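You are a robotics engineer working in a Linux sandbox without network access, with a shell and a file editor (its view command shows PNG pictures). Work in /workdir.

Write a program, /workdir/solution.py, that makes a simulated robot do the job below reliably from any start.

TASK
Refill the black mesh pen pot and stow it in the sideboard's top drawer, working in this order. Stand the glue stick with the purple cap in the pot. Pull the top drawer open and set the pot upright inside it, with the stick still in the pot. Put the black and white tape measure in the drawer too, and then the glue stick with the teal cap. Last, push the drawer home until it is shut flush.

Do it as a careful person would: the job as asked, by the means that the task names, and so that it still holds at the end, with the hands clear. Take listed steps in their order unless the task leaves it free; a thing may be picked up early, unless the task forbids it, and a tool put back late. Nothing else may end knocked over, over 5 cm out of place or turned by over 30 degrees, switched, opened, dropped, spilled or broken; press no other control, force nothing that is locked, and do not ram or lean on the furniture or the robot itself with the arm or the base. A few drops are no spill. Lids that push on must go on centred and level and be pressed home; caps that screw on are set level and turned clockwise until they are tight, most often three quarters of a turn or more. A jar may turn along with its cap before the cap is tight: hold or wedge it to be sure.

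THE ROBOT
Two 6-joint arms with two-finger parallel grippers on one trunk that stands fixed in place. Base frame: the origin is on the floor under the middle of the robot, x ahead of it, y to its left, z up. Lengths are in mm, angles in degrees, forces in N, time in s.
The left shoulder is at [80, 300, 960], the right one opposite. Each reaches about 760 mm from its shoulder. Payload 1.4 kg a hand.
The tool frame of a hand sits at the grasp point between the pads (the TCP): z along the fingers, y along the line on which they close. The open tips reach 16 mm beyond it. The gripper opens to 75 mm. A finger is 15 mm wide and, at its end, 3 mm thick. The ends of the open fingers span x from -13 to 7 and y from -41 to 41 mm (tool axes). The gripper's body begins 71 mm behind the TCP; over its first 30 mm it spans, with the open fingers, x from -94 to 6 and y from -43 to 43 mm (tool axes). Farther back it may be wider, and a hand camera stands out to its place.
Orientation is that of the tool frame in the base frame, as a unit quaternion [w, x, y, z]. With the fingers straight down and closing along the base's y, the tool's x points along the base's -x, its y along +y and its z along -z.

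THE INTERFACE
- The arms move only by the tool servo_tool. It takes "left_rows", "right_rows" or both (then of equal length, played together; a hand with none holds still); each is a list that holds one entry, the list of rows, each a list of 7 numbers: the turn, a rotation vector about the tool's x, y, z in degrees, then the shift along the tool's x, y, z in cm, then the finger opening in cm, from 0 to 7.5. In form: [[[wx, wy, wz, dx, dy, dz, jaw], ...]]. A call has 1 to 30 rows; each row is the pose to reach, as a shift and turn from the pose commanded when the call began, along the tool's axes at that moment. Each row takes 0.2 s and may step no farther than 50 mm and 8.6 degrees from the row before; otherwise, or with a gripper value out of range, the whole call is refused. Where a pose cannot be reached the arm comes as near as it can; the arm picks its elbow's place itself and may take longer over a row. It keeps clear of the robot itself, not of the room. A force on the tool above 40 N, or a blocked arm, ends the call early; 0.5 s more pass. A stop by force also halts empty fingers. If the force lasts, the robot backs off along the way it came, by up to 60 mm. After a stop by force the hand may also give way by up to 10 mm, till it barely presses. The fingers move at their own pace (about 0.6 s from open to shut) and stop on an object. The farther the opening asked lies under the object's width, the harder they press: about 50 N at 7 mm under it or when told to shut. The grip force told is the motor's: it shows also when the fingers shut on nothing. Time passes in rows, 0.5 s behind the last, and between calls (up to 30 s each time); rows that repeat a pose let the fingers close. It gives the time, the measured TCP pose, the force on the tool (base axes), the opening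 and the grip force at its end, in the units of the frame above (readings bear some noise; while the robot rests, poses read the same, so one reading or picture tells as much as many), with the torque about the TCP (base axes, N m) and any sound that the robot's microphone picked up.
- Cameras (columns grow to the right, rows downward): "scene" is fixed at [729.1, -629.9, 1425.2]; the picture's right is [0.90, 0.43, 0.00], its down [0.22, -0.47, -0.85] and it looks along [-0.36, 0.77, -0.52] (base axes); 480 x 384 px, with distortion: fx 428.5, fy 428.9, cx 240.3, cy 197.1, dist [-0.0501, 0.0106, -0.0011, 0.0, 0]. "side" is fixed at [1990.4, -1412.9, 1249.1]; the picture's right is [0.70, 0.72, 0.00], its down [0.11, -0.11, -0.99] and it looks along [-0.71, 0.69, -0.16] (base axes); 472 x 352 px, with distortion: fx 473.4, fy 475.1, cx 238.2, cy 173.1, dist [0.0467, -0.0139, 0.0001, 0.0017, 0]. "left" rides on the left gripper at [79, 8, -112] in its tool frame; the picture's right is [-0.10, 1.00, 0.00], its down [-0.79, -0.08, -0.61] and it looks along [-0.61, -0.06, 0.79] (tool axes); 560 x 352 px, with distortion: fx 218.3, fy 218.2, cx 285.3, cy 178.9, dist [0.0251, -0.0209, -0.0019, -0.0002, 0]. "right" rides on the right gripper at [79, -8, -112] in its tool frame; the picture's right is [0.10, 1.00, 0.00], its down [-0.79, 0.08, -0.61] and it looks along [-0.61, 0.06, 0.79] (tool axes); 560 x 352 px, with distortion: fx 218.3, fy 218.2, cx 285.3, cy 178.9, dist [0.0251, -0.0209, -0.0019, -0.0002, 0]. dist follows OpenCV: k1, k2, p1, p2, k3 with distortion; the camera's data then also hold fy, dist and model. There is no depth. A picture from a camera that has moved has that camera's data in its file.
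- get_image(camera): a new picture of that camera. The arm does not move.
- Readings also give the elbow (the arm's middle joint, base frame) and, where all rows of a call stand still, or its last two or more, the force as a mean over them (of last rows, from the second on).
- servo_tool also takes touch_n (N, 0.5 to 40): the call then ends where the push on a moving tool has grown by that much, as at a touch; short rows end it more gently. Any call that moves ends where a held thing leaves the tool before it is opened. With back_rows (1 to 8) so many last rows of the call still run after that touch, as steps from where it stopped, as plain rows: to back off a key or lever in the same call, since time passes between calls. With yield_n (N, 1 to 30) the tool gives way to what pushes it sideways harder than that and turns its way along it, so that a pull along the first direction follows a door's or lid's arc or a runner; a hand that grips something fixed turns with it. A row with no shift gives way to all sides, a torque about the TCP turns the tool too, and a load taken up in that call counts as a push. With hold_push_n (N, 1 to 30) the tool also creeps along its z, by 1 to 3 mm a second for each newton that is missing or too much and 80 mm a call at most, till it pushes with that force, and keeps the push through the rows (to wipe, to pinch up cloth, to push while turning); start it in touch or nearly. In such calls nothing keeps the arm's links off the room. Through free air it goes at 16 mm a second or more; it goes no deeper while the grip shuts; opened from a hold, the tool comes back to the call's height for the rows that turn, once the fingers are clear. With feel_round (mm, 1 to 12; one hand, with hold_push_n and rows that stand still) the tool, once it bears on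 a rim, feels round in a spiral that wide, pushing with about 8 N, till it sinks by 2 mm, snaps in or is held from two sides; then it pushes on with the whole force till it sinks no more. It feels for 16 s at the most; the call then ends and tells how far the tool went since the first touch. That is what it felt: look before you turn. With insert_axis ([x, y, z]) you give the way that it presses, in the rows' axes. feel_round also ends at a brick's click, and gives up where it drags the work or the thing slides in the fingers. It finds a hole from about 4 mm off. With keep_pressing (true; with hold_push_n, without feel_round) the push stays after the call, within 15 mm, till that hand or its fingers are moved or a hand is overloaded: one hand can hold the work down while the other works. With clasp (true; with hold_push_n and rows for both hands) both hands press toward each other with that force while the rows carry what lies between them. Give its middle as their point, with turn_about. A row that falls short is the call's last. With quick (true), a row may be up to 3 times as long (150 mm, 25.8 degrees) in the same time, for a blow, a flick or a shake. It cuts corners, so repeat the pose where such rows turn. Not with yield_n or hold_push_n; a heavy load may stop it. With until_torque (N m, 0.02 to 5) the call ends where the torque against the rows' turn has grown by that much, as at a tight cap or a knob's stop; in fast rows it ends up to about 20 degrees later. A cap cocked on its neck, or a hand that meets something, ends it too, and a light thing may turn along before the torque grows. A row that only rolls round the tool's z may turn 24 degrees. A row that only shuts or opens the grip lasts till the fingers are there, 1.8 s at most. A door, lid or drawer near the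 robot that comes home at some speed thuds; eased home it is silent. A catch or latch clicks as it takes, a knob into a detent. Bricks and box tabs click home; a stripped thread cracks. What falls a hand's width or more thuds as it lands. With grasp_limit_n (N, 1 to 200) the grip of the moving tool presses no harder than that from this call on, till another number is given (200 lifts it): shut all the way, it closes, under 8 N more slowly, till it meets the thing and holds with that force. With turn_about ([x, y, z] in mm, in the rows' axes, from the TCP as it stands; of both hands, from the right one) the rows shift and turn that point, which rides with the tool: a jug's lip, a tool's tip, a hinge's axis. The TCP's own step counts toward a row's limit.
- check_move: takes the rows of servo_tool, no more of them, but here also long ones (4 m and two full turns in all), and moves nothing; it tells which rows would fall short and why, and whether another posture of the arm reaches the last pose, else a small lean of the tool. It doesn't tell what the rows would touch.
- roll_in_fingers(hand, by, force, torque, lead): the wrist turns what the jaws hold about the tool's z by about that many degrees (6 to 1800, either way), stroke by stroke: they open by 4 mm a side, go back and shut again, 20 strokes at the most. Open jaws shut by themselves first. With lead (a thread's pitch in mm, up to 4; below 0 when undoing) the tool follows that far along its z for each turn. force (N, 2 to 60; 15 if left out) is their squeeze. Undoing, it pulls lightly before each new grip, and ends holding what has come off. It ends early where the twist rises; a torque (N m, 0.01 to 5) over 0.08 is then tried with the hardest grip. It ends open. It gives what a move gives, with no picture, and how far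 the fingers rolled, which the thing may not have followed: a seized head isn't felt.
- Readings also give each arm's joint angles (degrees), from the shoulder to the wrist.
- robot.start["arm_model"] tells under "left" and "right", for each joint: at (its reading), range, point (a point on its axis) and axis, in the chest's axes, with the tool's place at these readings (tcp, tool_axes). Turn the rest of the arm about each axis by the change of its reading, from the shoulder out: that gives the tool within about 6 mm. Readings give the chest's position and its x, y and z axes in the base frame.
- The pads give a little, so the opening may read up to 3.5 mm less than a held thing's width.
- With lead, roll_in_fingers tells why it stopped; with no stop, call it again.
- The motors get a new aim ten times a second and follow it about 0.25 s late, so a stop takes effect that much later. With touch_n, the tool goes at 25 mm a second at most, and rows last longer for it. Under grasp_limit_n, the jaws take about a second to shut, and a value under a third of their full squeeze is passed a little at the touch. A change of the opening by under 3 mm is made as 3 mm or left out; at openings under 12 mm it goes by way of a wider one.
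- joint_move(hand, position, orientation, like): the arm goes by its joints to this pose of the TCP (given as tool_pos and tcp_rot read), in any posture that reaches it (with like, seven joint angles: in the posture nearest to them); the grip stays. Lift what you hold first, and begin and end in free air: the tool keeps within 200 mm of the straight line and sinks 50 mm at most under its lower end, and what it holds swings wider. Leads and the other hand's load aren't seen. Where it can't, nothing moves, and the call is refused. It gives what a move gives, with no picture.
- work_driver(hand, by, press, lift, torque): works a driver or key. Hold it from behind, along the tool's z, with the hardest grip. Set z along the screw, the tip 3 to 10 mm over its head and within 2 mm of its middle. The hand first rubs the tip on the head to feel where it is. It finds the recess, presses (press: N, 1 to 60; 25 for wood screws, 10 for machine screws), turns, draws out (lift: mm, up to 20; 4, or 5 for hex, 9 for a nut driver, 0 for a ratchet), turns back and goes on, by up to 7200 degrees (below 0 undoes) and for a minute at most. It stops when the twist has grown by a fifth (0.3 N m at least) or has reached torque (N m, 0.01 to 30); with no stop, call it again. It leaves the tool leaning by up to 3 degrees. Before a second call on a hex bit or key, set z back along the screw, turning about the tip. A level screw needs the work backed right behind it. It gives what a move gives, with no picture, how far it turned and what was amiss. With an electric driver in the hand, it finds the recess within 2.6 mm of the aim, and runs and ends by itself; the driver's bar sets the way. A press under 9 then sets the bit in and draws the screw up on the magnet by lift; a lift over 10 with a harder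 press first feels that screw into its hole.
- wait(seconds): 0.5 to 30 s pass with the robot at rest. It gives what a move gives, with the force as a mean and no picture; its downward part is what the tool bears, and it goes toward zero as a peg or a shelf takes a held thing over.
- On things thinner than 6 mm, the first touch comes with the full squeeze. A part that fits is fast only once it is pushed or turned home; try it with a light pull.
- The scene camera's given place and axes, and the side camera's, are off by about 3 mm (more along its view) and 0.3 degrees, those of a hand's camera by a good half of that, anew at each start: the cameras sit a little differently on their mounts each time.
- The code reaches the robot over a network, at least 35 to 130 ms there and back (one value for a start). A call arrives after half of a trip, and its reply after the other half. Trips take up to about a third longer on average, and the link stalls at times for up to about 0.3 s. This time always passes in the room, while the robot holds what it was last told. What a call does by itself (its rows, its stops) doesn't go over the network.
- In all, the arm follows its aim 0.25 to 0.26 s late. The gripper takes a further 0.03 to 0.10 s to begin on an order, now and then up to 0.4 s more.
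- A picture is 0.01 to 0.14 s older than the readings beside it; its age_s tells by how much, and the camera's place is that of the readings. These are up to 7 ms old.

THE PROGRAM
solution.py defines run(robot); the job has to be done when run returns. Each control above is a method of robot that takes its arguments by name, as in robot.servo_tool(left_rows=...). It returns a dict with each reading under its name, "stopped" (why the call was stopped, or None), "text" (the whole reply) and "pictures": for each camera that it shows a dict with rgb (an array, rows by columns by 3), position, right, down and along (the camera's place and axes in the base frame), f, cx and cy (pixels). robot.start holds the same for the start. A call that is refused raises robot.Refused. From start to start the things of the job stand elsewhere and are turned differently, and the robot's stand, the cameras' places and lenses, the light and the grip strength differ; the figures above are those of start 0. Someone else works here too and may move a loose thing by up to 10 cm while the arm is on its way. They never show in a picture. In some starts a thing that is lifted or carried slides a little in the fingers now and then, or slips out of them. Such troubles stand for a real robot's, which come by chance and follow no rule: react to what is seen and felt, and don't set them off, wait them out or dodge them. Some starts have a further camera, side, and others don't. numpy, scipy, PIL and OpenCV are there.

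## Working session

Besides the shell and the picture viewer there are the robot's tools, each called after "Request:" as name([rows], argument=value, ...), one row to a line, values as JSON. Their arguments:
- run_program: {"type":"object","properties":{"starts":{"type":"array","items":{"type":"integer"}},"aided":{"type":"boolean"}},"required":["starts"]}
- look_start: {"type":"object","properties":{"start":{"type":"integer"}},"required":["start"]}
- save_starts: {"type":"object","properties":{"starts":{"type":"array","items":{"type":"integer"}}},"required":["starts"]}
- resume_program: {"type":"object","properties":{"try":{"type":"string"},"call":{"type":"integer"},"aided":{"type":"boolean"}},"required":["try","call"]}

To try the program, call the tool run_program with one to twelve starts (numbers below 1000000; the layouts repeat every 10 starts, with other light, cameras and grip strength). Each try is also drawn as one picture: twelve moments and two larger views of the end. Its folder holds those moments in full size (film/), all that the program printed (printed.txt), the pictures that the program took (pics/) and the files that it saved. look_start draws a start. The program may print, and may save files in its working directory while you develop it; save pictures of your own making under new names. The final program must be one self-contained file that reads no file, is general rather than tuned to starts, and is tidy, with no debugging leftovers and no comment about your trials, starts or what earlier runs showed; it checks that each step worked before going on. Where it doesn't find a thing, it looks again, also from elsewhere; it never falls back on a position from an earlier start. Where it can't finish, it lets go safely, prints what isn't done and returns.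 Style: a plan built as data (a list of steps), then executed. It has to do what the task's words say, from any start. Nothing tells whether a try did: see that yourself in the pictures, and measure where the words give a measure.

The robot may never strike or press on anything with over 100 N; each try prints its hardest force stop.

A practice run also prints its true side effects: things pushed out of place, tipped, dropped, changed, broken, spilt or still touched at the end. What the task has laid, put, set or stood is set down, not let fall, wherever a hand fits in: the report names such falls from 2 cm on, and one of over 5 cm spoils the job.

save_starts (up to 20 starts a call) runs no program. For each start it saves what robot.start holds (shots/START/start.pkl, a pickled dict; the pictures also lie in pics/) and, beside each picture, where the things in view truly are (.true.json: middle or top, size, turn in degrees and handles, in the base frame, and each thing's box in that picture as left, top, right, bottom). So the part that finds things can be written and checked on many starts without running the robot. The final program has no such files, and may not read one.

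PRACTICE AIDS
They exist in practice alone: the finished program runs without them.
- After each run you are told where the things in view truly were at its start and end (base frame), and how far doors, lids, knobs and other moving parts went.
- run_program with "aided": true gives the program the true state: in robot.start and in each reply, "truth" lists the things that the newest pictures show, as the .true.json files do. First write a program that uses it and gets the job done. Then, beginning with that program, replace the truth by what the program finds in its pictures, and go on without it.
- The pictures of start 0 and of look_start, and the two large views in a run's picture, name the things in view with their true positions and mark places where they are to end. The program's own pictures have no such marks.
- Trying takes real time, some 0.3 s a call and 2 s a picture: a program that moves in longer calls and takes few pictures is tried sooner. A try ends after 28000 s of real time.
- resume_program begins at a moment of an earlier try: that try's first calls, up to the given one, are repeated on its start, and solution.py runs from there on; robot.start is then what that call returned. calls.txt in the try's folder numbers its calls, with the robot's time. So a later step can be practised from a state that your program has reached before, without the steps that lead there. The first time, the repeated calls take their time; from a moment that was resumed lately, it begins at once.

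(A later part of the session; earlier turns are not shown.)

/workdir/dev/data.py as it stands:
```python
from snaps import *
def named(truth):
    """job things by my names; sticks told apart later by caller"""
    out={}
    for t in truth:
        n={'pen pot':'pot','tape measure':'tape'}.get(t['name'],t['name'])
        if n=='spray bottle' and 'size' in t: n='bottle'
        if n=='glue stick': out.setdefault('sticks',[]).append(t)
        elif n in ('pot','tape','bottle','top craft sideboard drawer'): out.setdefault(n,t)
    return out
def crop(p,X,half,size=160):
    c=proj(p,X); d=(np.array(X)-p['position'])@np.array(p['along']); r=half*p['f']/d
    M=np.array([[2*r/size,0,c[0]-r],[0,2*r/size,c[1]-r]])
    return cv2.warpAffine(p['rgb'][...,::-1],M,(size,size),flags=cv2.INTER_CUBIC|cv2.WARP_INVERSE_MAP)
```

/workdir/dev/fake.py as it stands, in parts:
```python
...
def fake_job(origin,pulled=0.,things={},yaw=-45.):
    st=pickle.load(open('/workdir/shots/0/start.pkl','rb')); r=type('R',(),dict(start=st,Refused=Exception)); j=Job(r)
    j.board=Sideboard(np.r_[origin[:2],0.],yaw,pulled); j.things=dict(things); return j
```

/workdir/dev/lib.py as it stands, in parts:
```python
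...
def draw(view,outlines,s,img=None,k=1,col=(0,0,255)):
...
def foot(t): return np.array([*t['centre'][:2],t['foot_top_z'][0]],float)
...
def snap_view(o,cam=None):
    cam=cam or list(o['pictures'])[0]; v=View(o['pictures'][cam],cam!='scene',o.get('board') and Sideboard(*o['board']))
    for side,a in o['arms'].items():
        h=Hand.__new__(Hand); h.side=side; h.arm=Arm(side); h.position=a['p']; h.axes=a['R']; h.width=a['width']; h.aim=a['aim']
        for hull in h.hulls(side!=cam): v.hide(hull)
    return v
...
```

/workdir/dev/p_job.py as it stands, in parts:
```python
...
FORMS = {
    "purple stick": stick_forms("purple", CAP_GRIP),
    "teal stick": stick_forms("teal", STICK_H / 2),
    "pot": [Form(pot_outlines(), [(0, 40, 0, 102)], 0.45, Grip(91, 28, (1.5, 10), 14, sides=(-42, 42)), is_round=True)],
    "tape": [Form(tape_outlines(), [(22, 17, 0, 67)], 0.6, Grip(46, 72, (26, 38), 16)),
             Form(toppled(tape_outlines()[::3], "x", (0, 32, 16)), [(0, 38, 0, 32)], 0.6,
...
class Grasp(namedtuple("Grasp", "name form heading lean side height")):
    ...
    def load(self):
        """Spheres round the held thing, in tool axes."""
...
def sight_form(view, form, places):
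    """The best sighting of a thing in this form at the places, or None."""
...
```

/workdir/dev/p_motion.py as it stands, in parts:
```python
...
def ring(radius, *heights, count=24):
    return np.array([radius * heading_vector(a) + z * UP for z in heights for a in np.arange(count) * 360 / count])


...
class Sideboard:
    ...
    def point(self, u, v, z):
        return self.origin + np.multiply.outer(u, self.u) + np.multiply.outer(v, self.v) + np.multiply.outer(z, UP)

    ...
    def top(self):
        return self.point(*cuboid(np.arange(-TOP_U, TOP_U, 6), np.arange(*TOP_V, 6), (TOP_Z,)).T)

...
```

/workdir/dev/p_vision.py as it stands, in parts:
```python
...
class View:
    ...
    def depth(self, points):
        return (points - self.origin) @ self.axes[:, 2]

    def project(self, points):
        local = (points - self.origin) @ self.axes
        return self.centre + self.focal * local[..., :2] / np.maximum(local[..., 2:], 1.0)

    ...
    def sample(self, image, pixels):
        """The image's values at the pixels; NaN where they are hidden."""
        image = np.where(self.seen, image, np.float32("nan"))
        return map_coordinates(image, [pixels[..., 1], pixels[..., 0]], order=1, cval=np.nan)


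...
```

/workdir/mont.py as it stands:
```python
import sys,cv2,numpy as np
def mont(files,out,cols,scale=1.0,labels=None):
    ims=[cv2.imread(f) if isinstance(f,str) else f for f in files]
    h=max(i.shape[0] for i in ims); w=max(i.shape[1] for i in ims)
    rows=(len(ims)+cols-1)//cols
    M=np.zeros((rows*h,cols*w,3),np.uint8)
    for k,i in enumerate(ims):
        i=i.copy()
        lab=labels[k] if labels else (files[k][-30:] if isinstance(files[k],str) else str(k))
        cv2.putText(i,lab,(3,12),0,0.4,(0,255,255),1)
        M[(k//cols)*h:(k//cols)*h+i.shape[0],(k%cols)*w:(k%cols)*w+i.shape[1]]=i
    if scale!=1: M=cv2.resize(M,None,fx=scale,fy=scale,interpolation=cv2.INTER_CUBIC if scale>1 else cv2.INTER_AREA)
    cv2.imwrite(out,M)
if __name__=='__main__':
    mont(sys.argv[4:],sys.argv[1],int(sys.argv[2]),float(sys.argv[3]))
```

```bash
cd /workdir && cat dev/p_vision.py; cat dev/log.py
```

```text
# ---------------------------------------------------------------- seeing

def ramp(values, zero, one):
    return np.clip((values - zero) / (one - zero), 0.0, 1.0)


def colour_channels(rgb, region):
    """How well each pixel fits each colour, with the light's cast and level taken from the wood in the region."""
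    logs = np.log(rgb + 6.0)
    level = logs.mean(-1)
    tint = cv2.GaussianBlur(logs[..., [0, 2]] - logs[..., [1]], (0, 0), 0.6)
    wood = usual = np.array([0.13, -0.24], np.float32)
    for radius in (0.16 if region.mean() > 0.9 else 0.22, 0.16, 0.12, 0.1, 0.08):
        like = (np.linalg.norm(tint - wood, axis=-1) < radius) & (level > 4.0) & region
        wood = np.median(tint[like], 0) if like.sum() > 1000 else usual
    level -= np.median(level[like]) if like.sum() > 1000 else 4.85
    tint += usual - wood

    def near(colour, inner, outer):
        return ramp(np.linalg.norm(tint - np.float32(colour), axis=-1), outer, inner)

    red, blue = tint[..., 0], tint[..., 1]
    return {"wood": near((0.16, -0.28), 0.13, 0.22) * ramp(level, -0.9, -0.6),
            "dark": near((0.0, 0.0), 0.33, 0.5) * ramp(level, -0.4, -0.9),
            "black": near((0.0, 0.0), 0.2, 0.4) * ramp(level, -0.6, -1.4),
            "white": near((0.0, 0.0), 0.1, 0.2) * ramp(level, -0.6, -0.25),
            "purple": ramp(blue, 0.1, 0.35) * ramp(red, 0.02, 0.15),
            "teal": ramp(red, -0.2, -0.4) * ramp(blue, -0.2, -0.1),
            "green": ramp(red, -0.02, -0.15) * ramp(blue, -0.12, -0.25)}


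class View:
    """A picture without its distortion, split into colours."""

    def __init__(self, picture, on_hand, board=None):
        self.on_hand = on_hand
        self.origin = np.array(picture["position"], float)
        self.axes = Rotation.from_matrix(np.array([picture[k] for k in ("right", "down", "along")]).T).as_matrix()
        self.focal = np.array([picture["f"], picture["fy"]])
        self.centre = np.array([picture["cx"], picture["cy"]])
        lens = np.vstack([np.c_[np.diag(self.focal), self.centre], UP])
        maps = cv2.initUndistortRectifyMap(lens, np.array(picture["dist"], float), None, lens,
                                           picture["rgb"].shape[1::-1], cv2.CV_32F)
        self.rgb = cv2.remap(picture["rgb"], *maps, cv2.INTER_CUBIC, None, cv2.BORDER_REPLICATE).astype(np.float32)
        self.seen = cv2.remap(np.ones(self.rgb.shape[:2], np.uint8), *maps, cv2.INTER_NEAREST) > 0
        self.colours = colour_channels(self.rgb, self.region(board.wood(self.origin)) if board else self.seen)

    def turn_about(self, pivot, turn):
        self.origin, self.axes = pivot + turn.apply(self.origin - pivot), turn.as_matrix() @ self.axes

    def depth(self, points):
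        return (points - self.origin) @ self.axes[:, 2]

    def project(self, points):
        local = (points - self.origin) @ self.axes
        return self.centre + self.focal * local[..., :2] / np.maximum(local[..., 2:], 1.0)

    def region(self, points):
        """The part of the picture that the hull of the points covers, with a narrow margin."""
        mask = np.zeros(self.seen.shape, np.uint8)
        points = points[self.depth(points) > 10]
        if len(points) > 2:
            hull = cv2.convexHull(np.round(self.project(points)).astype(np.int32))
            cv2.fillConvexPoly(mask, hull, 1)
            cv2.polylines(mask, [hull], True, 1, 6)
        return mask > 0

    def hide(self, points):
        self.seen &= ~self.region(points)

    def sample(self, image, pixels):
        """The image's values at the pixels; NaN where they are hidden."""
        image = np.where(self.seen, image, np.float32("nan"))
        return map_coordinates(image, [pixels[..., 1], pixels[..., 0]], order=1, cval=np.nan)


Outline = namedtuple("Outline", "colour points sign facing", defaults=(1.0, None))
Outline.__doc__ = "The hull of the points has the colour inside (sign 1) or outside (-1), if it faces the camera."
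Sighting = namedtuple("Sighting", "position turn quality form", defaults=(None,))


def stick_outlines(colour):
    return [Outline(colour, np.vstack([ring(STICK_R, CAP_Z, STICK_H - 2), ring(STICK_R - 2, STICK_H)])),
            Outline("white", ring(STICK_R, 0, CAP_Z))]


def pot_outlines():
    """The base, the rim, and the opening within the rim as it shows from the pot's +x side."""
    opening = ring(36.3, 94.5, count=32)
    opening[:, 2] += 3.2 * np.clip(opening[:, 0] / 12, -1, 1)
    return [Outline("dark", ring(40, 0, 7, count=32)), Outline("dark", ring(40, 91, POT_H - 0.5, count=32)),
            Outline("dark", opening, -1.0)]


def tape_outlines():
    arch = [(34 * np.cos(a), 32 + 33 * np.sin(a)) for a in np.radians(np.arange(-15, 196, 15))] + [(33, 0), (-33, 0)]
    faces = [ring(27, s * 15.5)[:, [0, 2, 1]] + 32 * UP for s in (-1, 1)]
    case = np.array([(x, y, z) for x, z in arch for y in (-14.9, 14.9)])
    button = np.array([(35 * np.cos(a), y, 32 + 35 * np.sin(a)) for a in np.radians([34, 48, 62]) for y in (-7, 7)])
    labels = [Outline("white", face, facing=np.sign(face[0]) * [0, 1, 0]) for face in faces]
    return [Outline("dark", case), Outline("white", button, facing=np.array([0.55, 0, 0.83])), *labels]


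def bottle_outlines():
    body = ring(1, 0, 70) * [52, 29, 1]
    label = ring(1, 8, 95, count=36) * [52, 29, 1]
    return [Outline("green", ring(17, 203, 226, count=12)), Outline("green", cuboid((-46, -35), (-5, 5), (198, 236))),
            Outline("green", label[label[:, 1] < -12], facing=np.array([0, -1, 0])), Outline("wood", body, -1.0)]


def knob_outline(u, z):
    head = np.vstack([ring(KNOB_WIDTH / 2 * np.cos(a), 11 * np.sin(a)) for a in np.radians(np.arange(-75, 76, 25))])
    return Outline("black", head[:, [0, 2, 1]] + [u, 0, z])


def toppled(outlines, axis, shift):
    """The outlines of a thing that has fallen over about one of its axes."""
    turn = Rotation.from_euler(axis, 90, degrees=True)
    return [o._replace(points=turn.apply(o.points) + shift, facing=None if o.facing is None else turn.apply(o.facing))
            for o in outlines]


OUTLINES = {
    "knob": [knob_outline(0, 0)],
    "knobs": [knob_outline(0, 0), knob_outline(0, -236), knob_outline(-265, 0), knob_outline(265, 0)],
    "sideboard": [Outline("wood", np.vstack([cuboid(np.linspace(-TOP_U, TOP_U, 29), TOP_V, (TOP_Z - 20, TOP_Z)),
                                             cuboid(np.linspace(-680, 680, 29), (22, TOP_V[1]), (100,))]))],
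}


def contrast(view, outlines, positions, turns, slack):
    """For each placing of a thing, how well its outlines part their colours from the surroundings, up to 1."""
    angles = np.arange(32) * np.pi / 16
    normals = np.stack([np.cos(angles), np.sin(angles)], 1)
    gap = (1.0 + slack * view.focal[0] / np.maximum(view.depth(positions), 50))[:, None, None] * normals
    total, weight = 0.0, 0.0
    for outline in outlines:
        pixels = view.project(positions[:, None] + outline.points @ turns.transpose(0, 2, 1))
        corners = np.take_along_axis(pixels, (pixels @ normals[::2].T).argmax(1)[..., None], 1)
        border = np.stack([corners, (corners + np.roll(corners, -1, 1)) / 2], 2).reshape(-1, 32, 2)
        inner, outer = (view.sample(view.colours[outline.colour], border + s * gap) for s in (-1, 1))
        steps = np.nan_to_num(outline.sign * (inner - outer), nan=0.2).mean(1)
        shown = 1.0 if outline.facing is None else facing(view, positions, turns @ outline.facing)
        total, weight = total + shown * steps, weight + shown
    return total / weight


def facing(view, positions, normals):
    towards = view.origin - positions
    return ramp((towards * normals).sum(-1) / np.linalg.norm(towards, axis=-1), 0.25, 0.6)


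def edges(view, outline, position, turn, reach):
    """Points along an outline, with the normal there, the edge found within reach, and its strength."""
    depths = view.depth(position + turn.apply(outline.points))
    points = outline.points[depths >= min(20, np.sort(depths)[-3])]
    pixels = view.project(position + turn.apply(points))
    order = cv2.convexHull(pixels.astype(np.float32), returnPoints=False)[:, 0]
    order = np.r_[order, order[0]]
    sides = np.diff(pixels[order], axis=0)
    lengths = np.linalg.norm(sides, axis=1)
    along = np.r_[0, np.cumsum(np.minimum(lengths, 300))]
    marks = np.arange(0, along[-1], max(2.0, along[-1] / 300))
    side = np.searchsorted(along, marks, "right") - 1
    points = np.stack([np.interp(marks, along, column) for column in points[order].T], 1)
    normals = sides[side, ::-1] * [1, -1] / lengths[side, None]
    pixels = view.project(position + turn.apply(points))

    offsets = np.arange(-reach - 2, reach + 2.1, 0.5)
    probes = pixels[:, None] + offsets[:, None] * normals[:, None]
    colour = outline.sign * view.sample(view.colours[outline.colour], probes)
    rgb = np.stack([view.sample(view.rgb[..., k], probes) for k in range(3)], -1)
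    colour, rgb = ((np.roll(a, 1, 0) + a + np.roll(a, -1, 0)) / 3 for a in (colour, rgb))
    step = (colour[:, :-8] + colour[:, 2:-6] - colour[:, 6:-2] - colour[:, 8:]) / 2
    slope = np.linalg.norm(rgb[:, 3:-5] - rgb[:, 5:-3], axis=-1)
    offsets = offsets[4:-4]
    merit = np.nan_to_num(ramp(step, 0.1, 0.35) * slope) * np.exp(-(offsets / (reach + 1)) ** 2)
    rows, best = np.arange(len(points)), np.clip(merit.argmax(1), 1, len(offsets) - 2)
    before, peak, after = (np.nan_to_num(slope[rows, best + k]) for k in (-1, 0, 1))
    found = offsets[best] + np.clip(0.25 * (after - before) / np.maximum(2 * peak - before - after, 1e-3), -0.5, 0.5)
    strength = np.where(np.isnan(step[:, len(offsets) // 2]), np.nan, np.nan_to_num(ramp(step[rows, best], 0.1, 0.4)))
    return points, normals, pixels + found[:, None] * normals, strength


def refine(view, outlines, position, turn, spread, slack):
    """Fits a thing's outlines to edges up to slack mm away; spread is how far its position and turn may be off."""
    def placing(change):
        return position + change[:3], Rotation.from_rotvec(change[3:], degrees=True) * turn

    def misses(change):
        place, rotation = placing(change)
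        return ((view.project(place + rotation.apply(points)) - targets) * normals).sum(1)

    change = np.zeros(6)
    widest = np.clip(slack * view.focal[0] / np.linalg.norm(position - view.origin), 4, 16)
    for reach in np.round(np.geomspace(widest, 2, 6)):
        place, rotation = placing(change)
        shown = [o for o in outlines if o.facing is None or facing(view, place, rotation.apply(o.facing)) > 0.5]
        found = [edges(view, outline, place, rotation, reach) for outline in shown]
        points, normals, targets, strength = map(np.concatenate, zip(*found))
        for _ in range(3):
            miss = misses(change)
            weights = np.nan_to_num(strength) / (1 + (3 * miss / reach) ** 2) ** 2
            slopes = np.stack([misses(change + 0.01 * e) - miss for e in np.eye(6)], 1) / 0.01
            prior = 1.0 / np.square(spread)
            change -= np.linalg.solve(slopes.T * weights @ slopes + np.diag(prior),
                                      slopes.T * weights @ miss + prior * change)
    support = np.nan_to_num(strength * ramp(np.abs(misses(change)), 1.8, 0.9), nan=0.25)
    shares = np.concatenate([np.full(len(part[0]), 1 / len(part[0])) for part in found])
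    return Sighting(*placing(change), np.average(support, weights=shares))


def search(view, outlines, positions, turns, spread, slack=2.0, tries=8):
    """The best fit among all the positions and turns; None if nothing there has the thing's colour."""
    first = outlines[0]
    probe = first.points.mean(0) + 0.7 * (first.points - first.points.mean(0))[::len(first.points) // 7]
    matrices = turns.as_matrix()
    colour = view.sample(view.colours[first.colour],
                         view.project(positions[:, None, None] + probe @ matrices.transpose(0, 2, 1)))
    in_view = (view.depth(positions + first.points.mean(0)) > 50)[:, None] & ~np.isnan(colour).all(-1)
    place, turn = np.nonzero(in_view & (np.nan_to_num(colour, nan=0.3).mean(-1) > 0.25))
    if not len(place):
        return None
    scores = np.concatenate([contrast(view, outlines, positions[place[part]], matrices[turn[part]], slack)
                             for part in np.array_split(np.arange(len(place)), len(place) // 4000 + 1)])
    sightings = []
    while len(sightings) < tries and scores.max() > 0.1:
        k = scores.argmax()
        sightings.append(refine(view, outlines, positions[place[k]], turns[turn[k]], spread, 3 * slack))
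        scores[np.linalg.norm(positions[place] - positions[place[k]], axis=1) < 4 * slack] = 0
    return max(sightings, key=lambda s: s.quality, default=None)


def yaws(*degrees):
    return Rotation.from_euler("z", np.array(degrees, float)[:, None], degrees=True)


def yaw_of(turn):
    x = turn.apply([1.0, 0.0, 0.0])
    return np.degrees(np.arctan2(x[1], x[0]))


def sight_sideboard(view):
    """Finds the wooden top with the wall rising behind it and the room beyond its ends."""
    wood = cuboid(np.linspace(-665, 665, 11), (40, 220, 405), (TOP_Z,))
    other = np.vstack([cuboid(np.linspace(-665, 665, 11), (TOP_V[1] + 25,), (TOP_Z + 10,)),
                       cuboid((-TOP_U - 35, TOP_U + 35), (60, 170, 280, 390), (TOP_Z + 10,))])
    signs = np.r_[np.full(len(wood), 1.0), np.full(len(other), -1.5)]
    image = cv2.GaussianBlur(view.colours["wood"], (0, 0), 1.5)
    origins = cuboid(np.arange(-600, 900, 30), np.arange(200, 760, 20), (0,))
    placings = []
    for turn in yaws(*range(-90, 91, 3)):
        values = view.sample(image, view.project(turn.apply(origins)[:, None] + turn.apply(np.vstack([wood, other]))))
        scores = np.nan_to_num(values - 0.4) @ signs
        placings.append((scores.max(), turn.apply(origins[scores.argmax()]), turn))
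    fits = [refine(view, OUTLINES["sideboard"], origin, turn, (60, 60, 2, 0.2, 0.2, 5), 50)
            for _, origin, turn in sorted(placings, key=lambda p: -p[0])[:3]]
    best = max(fits, key=lambda s: s.quality)
    return Sideboard(best.position * [1, 1, 0], yaw_of(best.turn)) if best.quality > 0.25 else None


def sight_knobs(view, board, outlines, near, reach, sure):
    """Looks for the top drawer's knob within reach (u, v, z) of the place given."""
    steps = cuboid(*(np.arange(-r, r + 1, step) for r, step in zip(reach, (6, 20 if view.on_hand else 6, 6))))
    rolls, spread = ((-3, 0, 3), (30, 30, 30, 4, 4, 4)) if view.on_hand else ((0,), (20, 20, 2, 0.3, 0.3, 1))
    turns = Rotation.from_euler("ZY", [(board.yaw, roll) for roll in rolls], degrees=True)
    found = search(view, OUTLINES[outlines], near + board.point(*steps.T) - board.origin, turns, spread, 4.0, 4)
    return found.position if found and found.quality > sure else None


def sight_edge(view, board, vs, z):
    """The v, among these, of a front edge of the wood at this height; None if none shows."""
    us, slopes = np.arange(-160, 161, 8), np.arange(-0.12, 0.13, 0.015)
    lines = board.point(us, vs[:, None, None] + slopes[:, None] * us, z)
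    behind, before = (view.sample(view.colours["wood"], view.project(lines + d * board.v)) for d in (4, -4))
    steps = np.nan_to_num(behind - before).mean(-1).max(-1)
    return vs[steps.argmax()] if steps.max() > 0.2 else None


def sight_clutter(view, board):
    """Points of the drawer's floor that are not seen to be clear."""
    points = board.floor()
    logs = cv2.GaussianBlur(np.log(view.rgb + 6), (0, 0), 1.0)
    change = cv2.morphologyEx(logs, cv2.MORPH_GRADIENT, np.ones((3, 3))).max(-1)
    return points[~(view.sample(change, view.project(points)) < 0.3)]


def righting(sighting):
    """The turn that takes out the tilt which the hand's play gives to a sighting of a standing thing."""
    return Rotation.align_vectors([UP], [sighting.turn.apply(UP)])[0]


def turned(sighting, pivot, turn):
    return sighting._replace(position=pivot + turn.apply(sighting.position - pivot), turn=turn * sighting.turn)


# ==== practice logging ====
import pickle, traceback, functools
LOG = open('log.txt', 'w'); STATE = dict(depth=0, n=0, calls=0)
def fmt(x):
    if isinstance(x, Sighting): return 'S(%s yaw%.0f tilt%.0f q%.2f)' % (('lying ' if x.form and not any(x.form is f[0] for f in FORMS.values()) else '') + fmt(x.position), yaw_of(x.turn), np.degrees(np.arccos(min(1, x.turn.apply(UP)[2]))), x.quality)
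    if isinstance(x, Form): return 'form'
    if isinstance(x, np.ndarray): return '[' + ' '.join('%.1f' % v for v in x.ravel()[:6]) + ']'
    if isinstance(x, (float, np.floating)): return '%.1f' % x
    if isinstance(x, (tuple, list)): return '(' + ','.join(fmt(v) for v in x[:6]) + ')'
    if isinstance(x, Hand): return x.side
    if isinstance(x, (str, int, bool, np.bool_, np.integer)) or x is None: return str(x)
    return '.'
def log(t): LOG.write(' ' * STATE['depth'] + t + '\n'); LOG.flush()
def traced(cls, name, enter=True, extra=None):
    f = getattr(cls, name)
    @functools.wraps(f)
    def g(self, *a, **k):
        if enter: log('> %s %s' % (name, fmt(a)))
        STATE['depth'] += 1
        try: r = f(self, *a, **k)
        except Trouble as e:
            if not getattr(e, 'told', 0): log('!! TROUBLE %s' % e); e.told = 1
            raise
        finally: STATE['depth'] -= 1
        if r is not None or not enter or extra: log('< %s %s %s %s' % (name, '' if enter else fmt(a), fmt(r), extra(self, *a) if extra else ''))
        return r
    setattr(cls, name, g)
for n in 'stand_up seek look_over close_in pick set_down travel'.split(): traced(Job, n)
traced(Job, 'plan_grasp', False)
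traced(Job, 'spot', False, lambda s, n, *a: fmt(s.things.get(n)) + ' raw ' + fmt(STATE.get('raw')) + ' droop ' + fmt(s.hand.droop.as_rotvec(degrees=True)))
traced(Job, 'spot_stick_in_pot', False, lambda s, *a: fmt(s.stick_offset) + ' raw ' + fmt(STATE.get('raw')))
_search = search
def search(*a, **k): STATE['raw'] = r = _search(*a, **k); return r
_knobs = sight_knobs
def sight_knobs(*a): r = _knobs(*a); log('knob %s raw %s' % (fmt(r), fmt(STATE.get('raw')))); return r
_edge = sight_edge
def sight_edge(*a): r = _edge(*a); log('edge %s' % fmt(r)); return r
def stepped(f):
    def g(job, *a):
        log('=== %s %s' % (f.__name__, fmt(a))); r = f(job, *a)
        log('=== %s -> %s board %s' % (f.__name__, r, job.board and fmt((job.board.origin, job.board.yaw, job.board.pulled)))); return r
    return g
PLAN = [s._replace(action=stepped(s.action), check=s.check and stepped(s.check)) for s in PLAN]
_play = Hand.play
def play(self, poses, **k):
    r = _play(self, poses, **k); o = STATE['reply']
    g = STATE['job'].grasp if 'job' in STATE else None; held = ''
    if g and 'truth' in o:
        c = [t for t in o['truth'] if t['name'] in ('glue stick', 'pen pot', 'tape measure') and np.linalg.norm(t['centre'] - self.position) < 90]
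        held = ''.join(' H[%s %s/%s]' % (t['name'][:3], fmt((t['centre'] - self.position) @ self.axes), t.get('tilt')) for t in c)
    log('%s #%d t%.0f aim %s err %s F %s w%.1f %s %s%s' % (self.side[0], STATE['calls'], o['clock'], fmt(poses[-1]), fmt(self.position - poses[-1][:3]), fmt(self.force), self.width, o.get('heard', ''), (o['stopped'] or '')[:110] + ('OUT OF REACH' if 'out of reach' in o['text'] else ''), held + ('' if r else ' RESYNC')))
    return r
Hand.play = play
_init = Job.__init__
def init(self, robot): _init(self, robot); STATE['job'] = self
Job.__init__ = init
class Proxy:
    def __init__(s, r): s.r = r; s.start = r.start; s.Refused = r.Refused
    def joint_move(s, **k):
        STATE['calls'] += 1; log('joint_move')
        try: return s.r.joint_move(**k)
        except s.Refused as e: log('REFUSED %s' % e); raise
    def servo_tool(s, **k): STATE['calls'] += 1; STATE['reply'] = o = s.r.servo_tool(**k); return o
    def get_image(s, camera):
        STATE['calls'] += 1; STATE['n'] += 1; o = dict(s.r.get_image(camera=camera)); j = STATE['job']
        o['grasp'] = j.grasp and (j.grasp.name,) + tuple(j.grasp)[2:]; o['forms'] = {k: [f is t.form for f in FORMS[k]].index(True) for k, t in j.things.items()}; o['arms'] = {h.side: dict(droop=h.droop.as_quat(), p=h.position, R=h.axes, width=h.width, aim=h.aim) for h in j.hands}
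        o['board'] = j.board and (j.board.origin, j.board.yaw, j.board.pulled); o['things'] = {k: (t.position, t.turn.as_quat()) for k, t in j.things.items()}
        pickle.dump(o, open('snap_%03d_%s_x.pkl' % (STATE['n'], camera), 'wb')); log('snap %d %s' % (STATE['n'], camera))
        for t in o.get('truth', []):
            if t['name'] in ('glue stick', 'pen pot', 'tape measure'): log('   T %s %s tilt %s z %s' % (t['name'], t['centre'], t.get('tilt'), t.get('foot_top_z')))
        return o
_run = run
def run(robot):
    try: _run(Proxy(robot))
    except Exception: log(traceback.format_exc()); print(traceback.format_exc()[-600:])
```

```bash
cd /workdir && ls runs | tail -14; sed -n 286,293p dev/p_job.py; cat dev/t11.py; cat dev/lib.py; cat dev/m.py; cat dev/fake.py
```

```text
019_start4
019_start6
019_start8
019_start9
020_start110
020_start111
020_start112
020_start113
020_start114
020_start115
020_start116
020_start117
020_start118
020_start119
            options.append((fits, merits.max() + (plan_drop(grasp)[0] if fits else 0) - 0.4 * abs(lean - 20), grasp))
        fits, _, grasp = max(options, key=lambda option: option[:2])
        return grasp, fits

    def look_over(self, name):
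        """Finds a thing and its neighbours with the hand's camera. Tells whether it rests as it did."""
        view, before = self.view(), dict(self.things)
        if not self.spot(name, view, self.around(name, 140)):
from fake import *
import sys
for d in sorted(glob.glob('/workdir/runs/01[234]_*')):
    run=d.split('/')[-1]
    fs=sorted(glob.glob(d+'/snap_*scene_x.pkl'))
    if len(fs)<2: continue
    o=pickle.load(open(fs[1],'rb')); v=snap_view(o,'scene'); b=Sideboard(*o['board'])
    j=fake_job(b.origin,yaw=b.yaw); places=b.top(); r=[]
    for name in ('bottle','sponge'):
        if j.spot(name,v,places):
            places=places[np.linalg.norm(places-j.things[name].position,axis=1)>110]
            r.append('%s q%.2f at %s yaw %.0f'%(name,j.things[name].quality,b.local(j.things[name].position)[:2],yaw_of(j.things[name].turn)))
        else: r.append(name+' none')
    print(run,r,[(t['name'],b.local(np.array(t['centre'],float))[:2]) for t in o.get('truth',[]) if t['name'] in('spray bottle','sponge') and 'size' in t])
from data import *
import time
class DBG:
    move=staticmethod(lambda *a:None)
for f in ('p_motion','p_vision','p_job'): exec(compile(open(f'/workdir/dev/{f}.py').read(),f,'exec'),globals())
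np.set_printoptions(precision=1,suppress=True,linewidth=220)
STARTS=list(range(11))+list(range(12,20))
def draw(view,outlines,s,img=None,k=1,col=(0,0,255)):
    if img is None:
        img=(view.rgb[...,::-1]*np.where(view.seen,1,.6)[...,None]+np.where(view.seen,0,40)[...,None]*np.array([1,0,0])).astype(np.uint8)
        if k!=1: img=cv2.resize(img,None,fx=k,fy=k,interpolation=cv2.INTER_CUBIC)
    if s is None: return img
    for o in outlines:
        if o.facing is not None and facing(view,s.position,s.turn.apply(o.facing))<.5: continue
        P=s.position+s.turn.apply(o.points); P=P[view.depth(P)>20]
        h=cv2.convexHull((((view.project(P)+.5)*k-.5)*16).astype(np.int32)); cv2.polylines(img,[h],True,col,1,cv2.LINE_AA,4)
    return img
def hide_arms(v,p,arms,cam):
    for side,a in arms.items():
        cover(v,a['p'],a['R'],a['width'])
        if side!=cam:
            h,b,pt=Rotation.from_matrix(a['R']).as_euler('ZXY',degrees=True); A=Arm(side)
            _,links,r=A.solve(pose(a['p'],h,wrap(180-pt),b)[None]); 
            for c,rr in zip(links[0],r): v.hide(c+rr*.75*cuboid(*[(-1,1)]*3))
            for x,y,z,rr in A.spheres(a['width'])[1]: v.hide(a['p']+a['R']@[x,y,z]+rr*.75*cuboid(*[(-1,1)]*3))
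def start_arms(st):
    return {s:dict(p=np.array(st[s+'_tool_pos']),R=Rotation.from_quat(np.roll(st[s+'_tcp_rot'],-1)).as_matrix(),width=75.) for s in ('left','right')}
def foot(t): return np.array([*t['centre'][:2],t['foot_top_z'][0]],float)
TURNS={'tape':yaws(*range(0,360,15)),'bottle':yaws(*range(0,360,20))}
def turns_for(n,v): return TURNS.get(n,yaws(np.degrees(np.arctan2(-v.axes[1,2],-v.axes[0,2]))))
def snap_view(o,cam=None):
    cam=cam or list(o['pictures'])[0]; v=View(o['pictures'][cam],cam!='scene',o.get('board') and Sideboard(*o['board']))
    for side,a in o['arms'].items():
        h=Hand.__new__(Hand); h.side=side; h.arm=Arm(side); h.position=a['p']; h.axes=a['R']; h.width=a['width']; h.aim=a['aim']
        for hull in h.hulls(side!=cam): v.hide(hull)
    return v
def load(run,n):
    f=glob.glob(f'/workdir/runs/{run}*/snap_{n:03d}_*.pkl')[0]; return pickle.load(open(f,'rb'))
def thing(o,n): p,q=o['things'][n]; return Sighting(p,Rotation.from_quat(q),1)

def start_snap(i):
    st=pickle.load(open(f'/workdir/shots/{i}/start.pkl','rb')); arms=start_arms(st)
    for side,a in arms.items():
        h,b,pt=Rotation.from_matrix(a['R']).as_euler('ZXY',degrees=True); a['aim']=pose(a['p'],h,wrap(180-pt),b)
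    return dict(pictures=st['pictures'],arms=arms)
# m.py cols scale run:n run:n ...
from lib import *
from util import mont
cols,k=int(sys.argv[1]),float(sys.argv[2]); ims=[]
for a in sys.argv[3:]:
    run,n=a.split(':'); ims.append(draw(snap_view(load(run,int(n))),[],None,k=k))
mont(ims,'/workdir/view/a.png',cols,1,labels=sys.argv[3:])
from lib import *
import lib
exec(compile(open('/workdir/dev/p_job.py').read(),'p_job','exec'),globals())
def fake_job(origin,pulled=0.,things={},yaw=-45.):
    st=pickle.load(open('/workdir/shots/0/start.pkl','rb')); r=type('R',(),dict(start=st,Refused=Exception)); j=Job(r)
    j.board=Sideboard(np.r_[origin[:2],0.],yaw,pulled); j.things=dict(things); return j
```

```bash
cd /workdir && grep -a -n -E "spot|===|TROUBLE" runs/020_start111/log.txt | cut -c1-220 | head -60
```

```text
1:=== find_sideboard ()
10:=== find_sideboard -> None board ([528.8 103.2 0.0],-45.1,0.0)
11:=== find_things ()
17:< spot (bottle,.,[45.4 602.7 800.0 49.7 606.9 800.0]) True S([596.9 550.2 799.9] yaw-40 tilt0 q0.65) raw S([596.9 550.2 799.9] yaw-40 tilt0 q0.65) droop [0.0 0.0 0.0]
18:< spot (sponge,.,[45.4 602.7 800.0 49.7 606.9 800.0]) True S([408.9 366.0 800.4] yaw135 tilt0 q1.00) raw S([408.9 366.0 800.4] yaw135 tilt1 q1.00) droop [0.0 0.0 0.0]
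27: < spot (pot,.,[45.4 602.7 800.0 49.7 606.9 800.0]) True S([488.3 288.8 800.6] yaw-121 tilt0 q0.82) raw S([488.3 288.8 800.6] yaw-121 tilt1 q0.82) droop [0.0 0.0 0.0]
28: < spot (purple stick,.,[45.4 602.7 800.0 49.7 606.9 800.0]) True S([595.8 359.5 800.0] yaw-114 tilt0 q0.82) raw S([595.8 359.5 800.0] yaw-114 tilt0 q0.82) droop [0.0 0.0 0.0]
29: < spot (teal stick,.,[45.4 602.7 800.0 49.7 606.9 800.0]) True S([407.5 553.8 800.0] yaw-107 tilt0 q0.89) raw S([407.5 553.8 800.0] yaw-107 tilt0 q0.89) droop [0.0 0.0 0.0]
30: < spot (tape,.,[45.4 602.7 800.0 49.7 606.9 800.0]) True S([647.5 151.1 800.0] yaw33 tilt0 q0.85) raw S([647.5 151.1 800.0] yaw33 tilt0 q0.85) droop [0.0 0.0 0.0]
31:=== find_things -> None board ([528.8 103.2 0.0],-45.1,0.0)
32:=== fill_pot (purple stick)
43:  < spot (purple stick,.,[455.8 219.5 800.0 455.8 224.5 800.0]) True S([602.2 357.2 793.4] yaw174 tilt0 q0.86) raw S([595.8 350.5 791.7] yaw174 tilt3 q0.86) droop [-1.5 -1.5 0.9]
44:  < spot (tape,.,[513.9 8.8 800.0 513.9 13.8 800.0]) False S([653.9 148.8 800.0] yaw33 tilt0 q0.85) raw S([724.8 13.1 814.8] yaw142 tilt1 q0.57) droop [-1.5 -1.5 0.9]
45:  < spot (pot,.,[354.7 146.5 800.0 354.7 151.5 800.0]) False S([494.7 286.5 800.6] yaw-121 tilt0 q0.82) raw S([494.1 281.7 795.8] yaw167 tilt2 q0.48) droop [-1.5 -1.5 0.9]
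46:  < spot (teal stick,.,[273.9 411.6 800.0 273.9 416.6 800.0]) False S([413.9 551.6 800.0] yaw-107 tilt0 q0.89) raw S([533.9 566.6 788.0] yaw174 tilt0 q0.24) droop [-1.5 -1.5 0.9]
59:  < spot (purple stick,.,[582.2 337.2 800.0 582.2 342.2 800.0],0.4,form) True S([599.8 357.4 795.2] yaw-178 tilt0 q0.78) raw S([598.7 355.8 795.2] yaw-178 tilt1 q0.78) droop [-2.0 -1.8 1.2]
67:  < spot (purple stick,.,[579.8 337.4 800.0 579.8 342.4 800.0],0.4,form) True S([596.2 358.1 797.6] yaw144 tilt0 q0.74) raw S([597.3 357.6 797.5] yaw144 tilt1 q0.74) droop [-2.2 -1.3 1.3]
80: < spot (pot,.,[354.7 146.5 800.0 354.7 151.5 800.0]) True S([481.8 289.5 794.2] yaw177 tilt0 q0.75) raw S([485.0 291.5 795.9] yaw177 tilt1 q0.75) droop [-1.8 -0.7 1.1]
81: < spot (tape,.,[501.0 11.8 800.0 501.0 16.8 800.0]) False S([641.0 151.8 800.0] yaw33 tilt0 q0.85) raw S([622.3 177.0 798.6] yaw20 tilt0 q0.31) droop [-1.8 -0.7 1.1]
82: < spot (teal stick,.,[261.0 414.5 800.0 261.0 419.5 800.0]) False S([401.0 554.5 800.0] yaw-107 tilt0 q0.89) raw S([426.0 454.5 812.0] yaw175 tilt0 q0.24) droop [-1.8 -0.7 1.1]
90:< spot (pot,.,[461.8 269.5 800.0 461.8 274.5 800.0],0.3) True S([483.4 290.9 795.0] yaw178 tilt0 q0.64) raw S([483.4 290.3 794.8] yaw178 tilt0 q0.64) droop [-1.9 -0.7 1.2]
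108:=== fill_pot -> None board ([528.8 103.2 0.0],-45.1,0.0)
109:=== pot_filled (purple stick)
117:< spot (pot,.,[343.4 150.9 800.0 343.4 155.9 800.0]) True S([482.5 289.9 801.2] yaw175 tilt0 q0.70) raw S([482.7 290.0 801.2] yaw175 tilt0 q0.70) droop [-1.9 -0.6 1.2]
118:< spot_stick_in_pot (.) True [3.1 3.6 0.0] raw S([492.9 291.2 804.8] yaw0 tilt5 q0.98)
119:=== pot_filled -> True board ([528.8 103.2 0.0],-45.1,0.0)
120:=== open_drawer ()
166:=== open_drawer -> None board ([528.8 103.2 0.0],-45.1,248.4)
167:=== drawer_open ()
178:=== drawer_open -> True board ([529.5 103.9 0.0],-45.1,242.4)
179:=== stow (pot,(100,135))
190:  < spot (pot,.,[342.5 149.9 800.0 342.5 154.9 800.0]) True S([484.1 289.6 797.4] yaw174 tilt0 q0.71) raw S([483.6 290.3 797.6] yaw174 tilt0 q0.71) droop [-1.8 -0.8 1.1]
191:  < spot (tape,.,[502.5 11.5 800.0 502.5 16.5 800.0]) False S([642.5 151.5 800.0] yaw33 tilt0 q0.85) raw S([618.4 163.4 813.1] yaw6 tilt0 q0.40) droop [-1.8 -0.8 1.1]
192:  < spot (teal stick,.,[262.6 414.3 800.0 262.6 419.3 800.0]) False S([402.6 554.3 800.0] yaw-107 tilt0 q0.89) raw S([427.6 449.3 788.0] yaw175 tilt0 q0.24) droop [-1.8 -0.8 1.1]
193:  < spot_stick_in_pot (.) True [10.9 6.0 0.0] raw S([493.8 295.8 794.4] yaw0 tilt1 q0.97)
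206:  < spot (pot,.,[464.1 269.6 800.0 464.1 274.6 800.0],0.4,form) True S([488.0 289.6 796.9] yaw-146 tilt0 q0.64) raw S([485.9 290.3 796.3] yaw-146 tilt1 q0.64) droop [-1.2 -1.1 0.9]
214:  < spot (pot,.,[468.0 269.6 800.0 468.0 274.6 800.0],0.4,form) True S([489.1 288.8 796.1] yaw-149 tilt0 q0.56) raw S([488.4 289.0 795.7] yaw-149 tilt0 q0.56) droop [-1.2 -1.1 0.9]
238:=== stow -> None board ([529.5 103.9 0.0],-45.1,242.4)
239:=== stowed (pot,(100,135))
247:< spot (pot,.,[462.7 -97.0 576.0 462.7 -92.0 576.0],0.4) True S([513.7 -35.3 571.5] yaw149 tilt0 q0.50) raw S([515.8 -48.4 576.5] yaw149 tilt2 q0.50) droop [-1.2 -1.1 0.9]
248:< spot_stick_in_pot (.) True [17.6 -20.6 0.0] raw S([528.4 -55.3 565.1] yaw0 tilt2 q0.96)
249:=== stowed -> True board ([529.5 103.9 0.0],-45.1,242.4)
250:=== stow (tape,(10,180))
261:  < spot (tape,.,[502.5 11.5 800.0 502.5 16.5 800.0]) False S([642.5 151.5 800.0] yaw33 tilt0 q0.85) raw S([587.4 135.0 788.3] yaw47 tilt1 q0.49) droop [-1.2 -1.1 0.9]
271:   < spot (tape,.,[46.2 603.4 800.0 50.4 607.6 800.0]) True S([647.2 151.7 800.0] yaw36 tilt0 q0.86) raw S([647.2 151.7 800.0] yaw36 tilt0 q0.86) droop [-1.2 -1.1 0.9]
282:  < spot (tape,.,[507.2 11.7 800.0 507.2 16.7 800.0]) False S([647.2 151.7 800.0] yaw36 tilt0 q0.86) raw S([649.1 174.7 786.7] yaw50 tilt1 q0.52) droop [-1.2 -1.1 0.9]
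292:   < spot (tape,.,[46.2 603.4 800.0 50.4 607.6 800.0]) True S([647.3 151.7 800.0] yaw35 tilt0 q0.86) raw S([647.3 151.7 800.0] yaw35 tilt0 q0.86) droop [-1.2 -1.1 0.9]
303:  < spot (tape,.,[507.3 11.7 800.0 507.3 16.7 800.0]) False S([647.3 151.7 800.0] yaw35 tilt0 q0.86) raw S([649.8 175.2 786.6] yaw50 tilt0 q0.52) droop [-1.2 -1.1 0.9]
313:   < spot (tape,.,[46.2 603.4 800.0 50.4 607.6 800.0]) True S([647.2 151.6 800.0] yaw36 tilt0 q0.86) raw S([647.2 151.6 800.0] yaw36 tilt0 q0.86) droop [-1.2 -1.1 0.9]
324:  < spot (tape,.,[507.2 11.6 800.0 507.2 16.6 800.0]) False S([647.2 151.6 800.0] yaw36 tilt0 q0.86) raw S([649.9 175.2 786.6] yaw51 tilt1 q0.59) droop [-1.2 -1.1 0.9]
334:   < spot (tape,.,[46.2 603.4 800.0 50.4 607.6 800.0]) True S([647.3 151.7 800.0] yaw36 tilt0 q0.86) raw S([647.3 151.7 800.0] yaw36 tilt0 q0.86) droop [-1.2 -1.1 0.9]
345:  < spot (tape,.,[507.3 11.7 800.0 507.3 16.7 800.0]) False S([647.3 151.7 800.0] yaw36 tilt0 q0.86) raw S([649.7 175.6 786.5] yaw51 tilt0 q0.50) droop [-1.2 -1.1 0.9]
355:   < spot (tape,.,[46.2 603.4 800.0 50.4 607.6 800.0]) True S([647.3 151.7 800.0] yaw36 tilt0 q0.86) raw S([647.3 151.7 800.0] yaw36 tilt0 q0.86) droop [-1.2 -1.1 0.9]
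366:  < spot (tape,.,[507.3 11.7 800.0 507.3 16.7 800.0]) False S([647.3 151.7 800.0] yaw36 tilt0 q0.86) raw S([651.1 176.2 785.7] yaw51 tilt1 q0.56) droop [-1.2 -1.1 0.9]
376:   < spot (tape,.,[46.2 603.4 800.0 50.4 607.6 800.0]) True S([647.3 151.7 800.0] yaw36 tilt0 q0.86) raw S([647.3 151.7 800.0] yaw36 tilt0 q0.86) droop [-1.2 -1.1 0.9]
378: !! TROUBLE cannot get hold of the tape
379:=== stow (tape,(10,180))
390:  < spot (tape,.,[507.3 11.7 800.0 507.3 16.7 800.0]) False S([647.3 151.7 800.0] yaw36 tilt0 q0.86) raw S([651.3 176.4 785.7] yaw51 tilt1 q0.56) droop [-1.2 -1.1 0.9]
400:   < spot (tape,.,[46.2 603.4 800.0 50.4 607.6 800.0]) True S([647.3 151.7 800.0] yaw36 tilt0 q0.85) raw S([647.3 151.7 800.0] yaw36 tilt0 q0.85) droop [-1.2 -1.1 0.9]
411:  < spot (tape,.,[507.3 11.7 800.0 507.3 16.7 800.0]) False S([647.3 151.7 800.0] yaw36 tilt0 q0.85) raw S([651.0 175.8 785.7] yaw51 tilt1 q0.57) droop [-1.2 -1.1 0.9]
```

```bash
cd /workdir/dev && cat > t20.py <<'EOF'
from fake import *
from util import mont
run='020_start111'
o=load(run,2); v=snap_view(o,'scene'); b=Sideboard(*o['board'])
T=[t for t in o['truth'] if t['name']=='tape measure'][0]; print(T)
j=fake_job(b.origin,yaw=b.yaw); places=b.top()
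s1=sight_form(v,FORMS['tape'][0],places)
s2=sight_form(v,FORMS['tape'][0],places[np.linalg.norm(places-s1.position,axis=1)>80])
print(s1.position,s1.quality,s2.position,s2.quality)
im=draw(v,[],None,k=3)
im2=draw(v,FORMS['tape'][0].outlines,s1,im.copy(),k=3); im2=draw(v,FORMS['tape'][0].outlines,s2,im2,k=3,col=(0,255,0))
cv2.imwrite('/workdir/view/a.png',np.vstack([im[250:750,200:1300],im2[250:750,200:1300]]))
EOF
PYTHONPATH=. python3 t20.py
```

```text
Traceback (most recent call last):
  File "/workdir/dev/t20.py", line 1, in <module>
    from fake import *
  File "/workdir/dev/fake.py", line 1, in <module>
    from lib import *
  File "/workdir/dev/lib.py", line 1, in <module>
    from data import *
  File "/workdir/dev/data.py", line 1, in <module>
    from snaps import *
  File "/workdir/dev/snaps.py", line 1, in <module>
    from util import *
  File "/workdir/dev/util.py", line 1, in <module>
    import pickle,json,glob,os,sys,numpy as np,cv2
ModuleNotFoundError: No module named 'cv2'
```

```bash
cd /workdir/dev && echo $PYTHONPATH; python3 t20.py
```

```text
{'name': 'tape measure', 'centre': [313.0, 517.0, 833.0], 'size': [72.0, 32.0, 67.0], 'yaw': 53.0, 'tilt': 1, 'foot_top_z': [800.0, 867.0]}
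[647.3 151.7 800. ] 0.8540117176419957 [312.7 516.6 800. ] 0.6714826117489033
```

View /workdir/view/a.png

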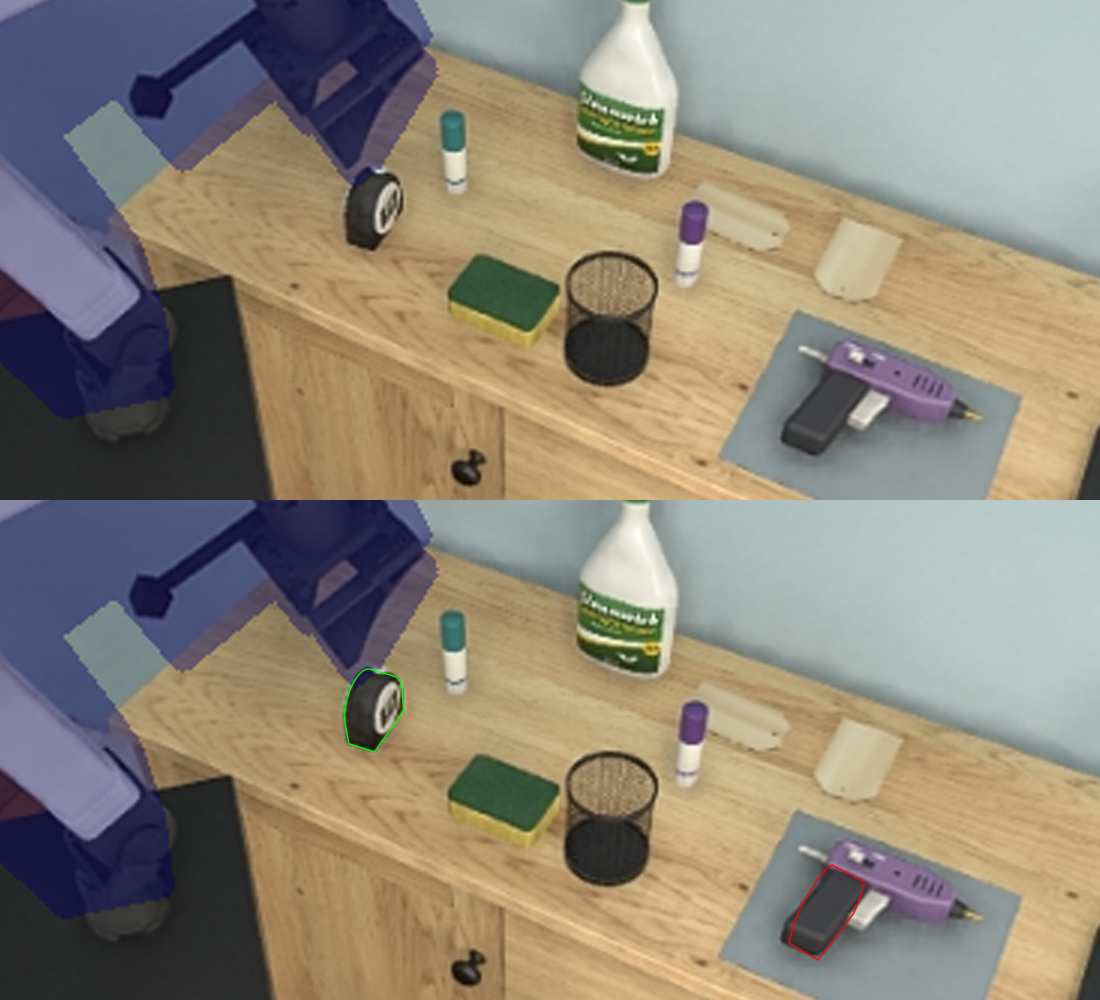

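```bash
cd /workdir/dev && cat > t21.py <<'EOF'
from fake import *
import collections
res=collections.defaultdict(list)
def share(v,p,r=55):
    w=v.sample(v.colours['wood'],v.project(np.atleast_2d(p)[:,None]+ring(r,0,count=12)))
    return np.nan_to_num(w,nan=0.5).mean(1)
for d in sorted(glob.glob('/workdir/runs/01[2349]_*')+glob.glob('/workdir/runs/020_*')):
    for f in sorted(glob.glob(d+'/snap_*.pkl'))[:30]:
        o=pickle.load(open(f,'rb'))
        if not o.get('board') or 'truth' not in o: continue
        cam=list(o['pictures'])[0]
        T=[t for t in o['truth'] if t['name'] in('glue stick','pen pot','tape measure') and abs(t['foot_top_z'][0]-800)<3]
        if not T: continue
        v=snap_view(o,cam); b=Sideboard(*o['board'])
        for t in T:
            p=foot(t); px=v.project(p)
            if v.depth(p)>50 and 0<px[0]<v.seen.shape[1] and 0<px[1]<v.seen.shape[0]:
                res[cam!='scene',t['name']].append((share(v,p)[0],f.split('/')[-2:],))
        if cam=='scene': res['gun'].append((share(v,b.point(50.,110.,800.))[0],f.split('/')[-2:]))
for k,x in res.items():
    x.sort(); s=np.array([a for a,_ in x]); print(k,len(s),np.round(np.percentile(s,[0,1,5,50,95,100])*100),x[0][1],x[-1][1])
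EOF
time python3 t21.py
```

```text
(False, 'glue stick') 179 [35. 46. 61. 83. 93. 96.] ['020_start115', 'snap_003_scene_x.pkl'] ['014_start2', 'snap_003_scene_x.pkl']
(False, 'pen pot') 86 [ 50.  50.  58.  81.  97. 100.] ['020_start119', 'snap_003_scene_x.pkl'] ['020_start110', 'snap_002_scene_x.pkl']
(False, 'tape measure') 100 [50. 50. 51. 82. 92. 92.] ['019_start9', 'snap_024_scene_x.pkl'] ['014_start7', 'snap_021_scene_x.pkl']
gun 100 [ 0.  0.  0.  0. 50. 50.] ['012_start24', 'snap_002_scene_x.pkl'] ['020_start119', 'snap_004_scene_x.pkl']
(True, 'glue stick') 580 [  1.  21.  50.  79. 100. 100.] ['012_start9', 'snap_010_right_x.pkl'] ['020_start117', 'snap_013_right_x.pkl']
(True, 'pen pot') 487 [ 17.  20.  37.  66.  88. 100.] ['020_start118', 'snap_006_left_x.pkl'] ['020_start119', 'snap_005_left_x.pkl']
(True, 'tape measure') 257 [  0.   0.  23.  79. 100. 100.] ['012_start47', 'snap_010_right_x.pkl'] ['020_start118', 'snap_011_right_x.pkl']
real	0m49.220s
user	0m49.980s
sys	0m1.201s
```

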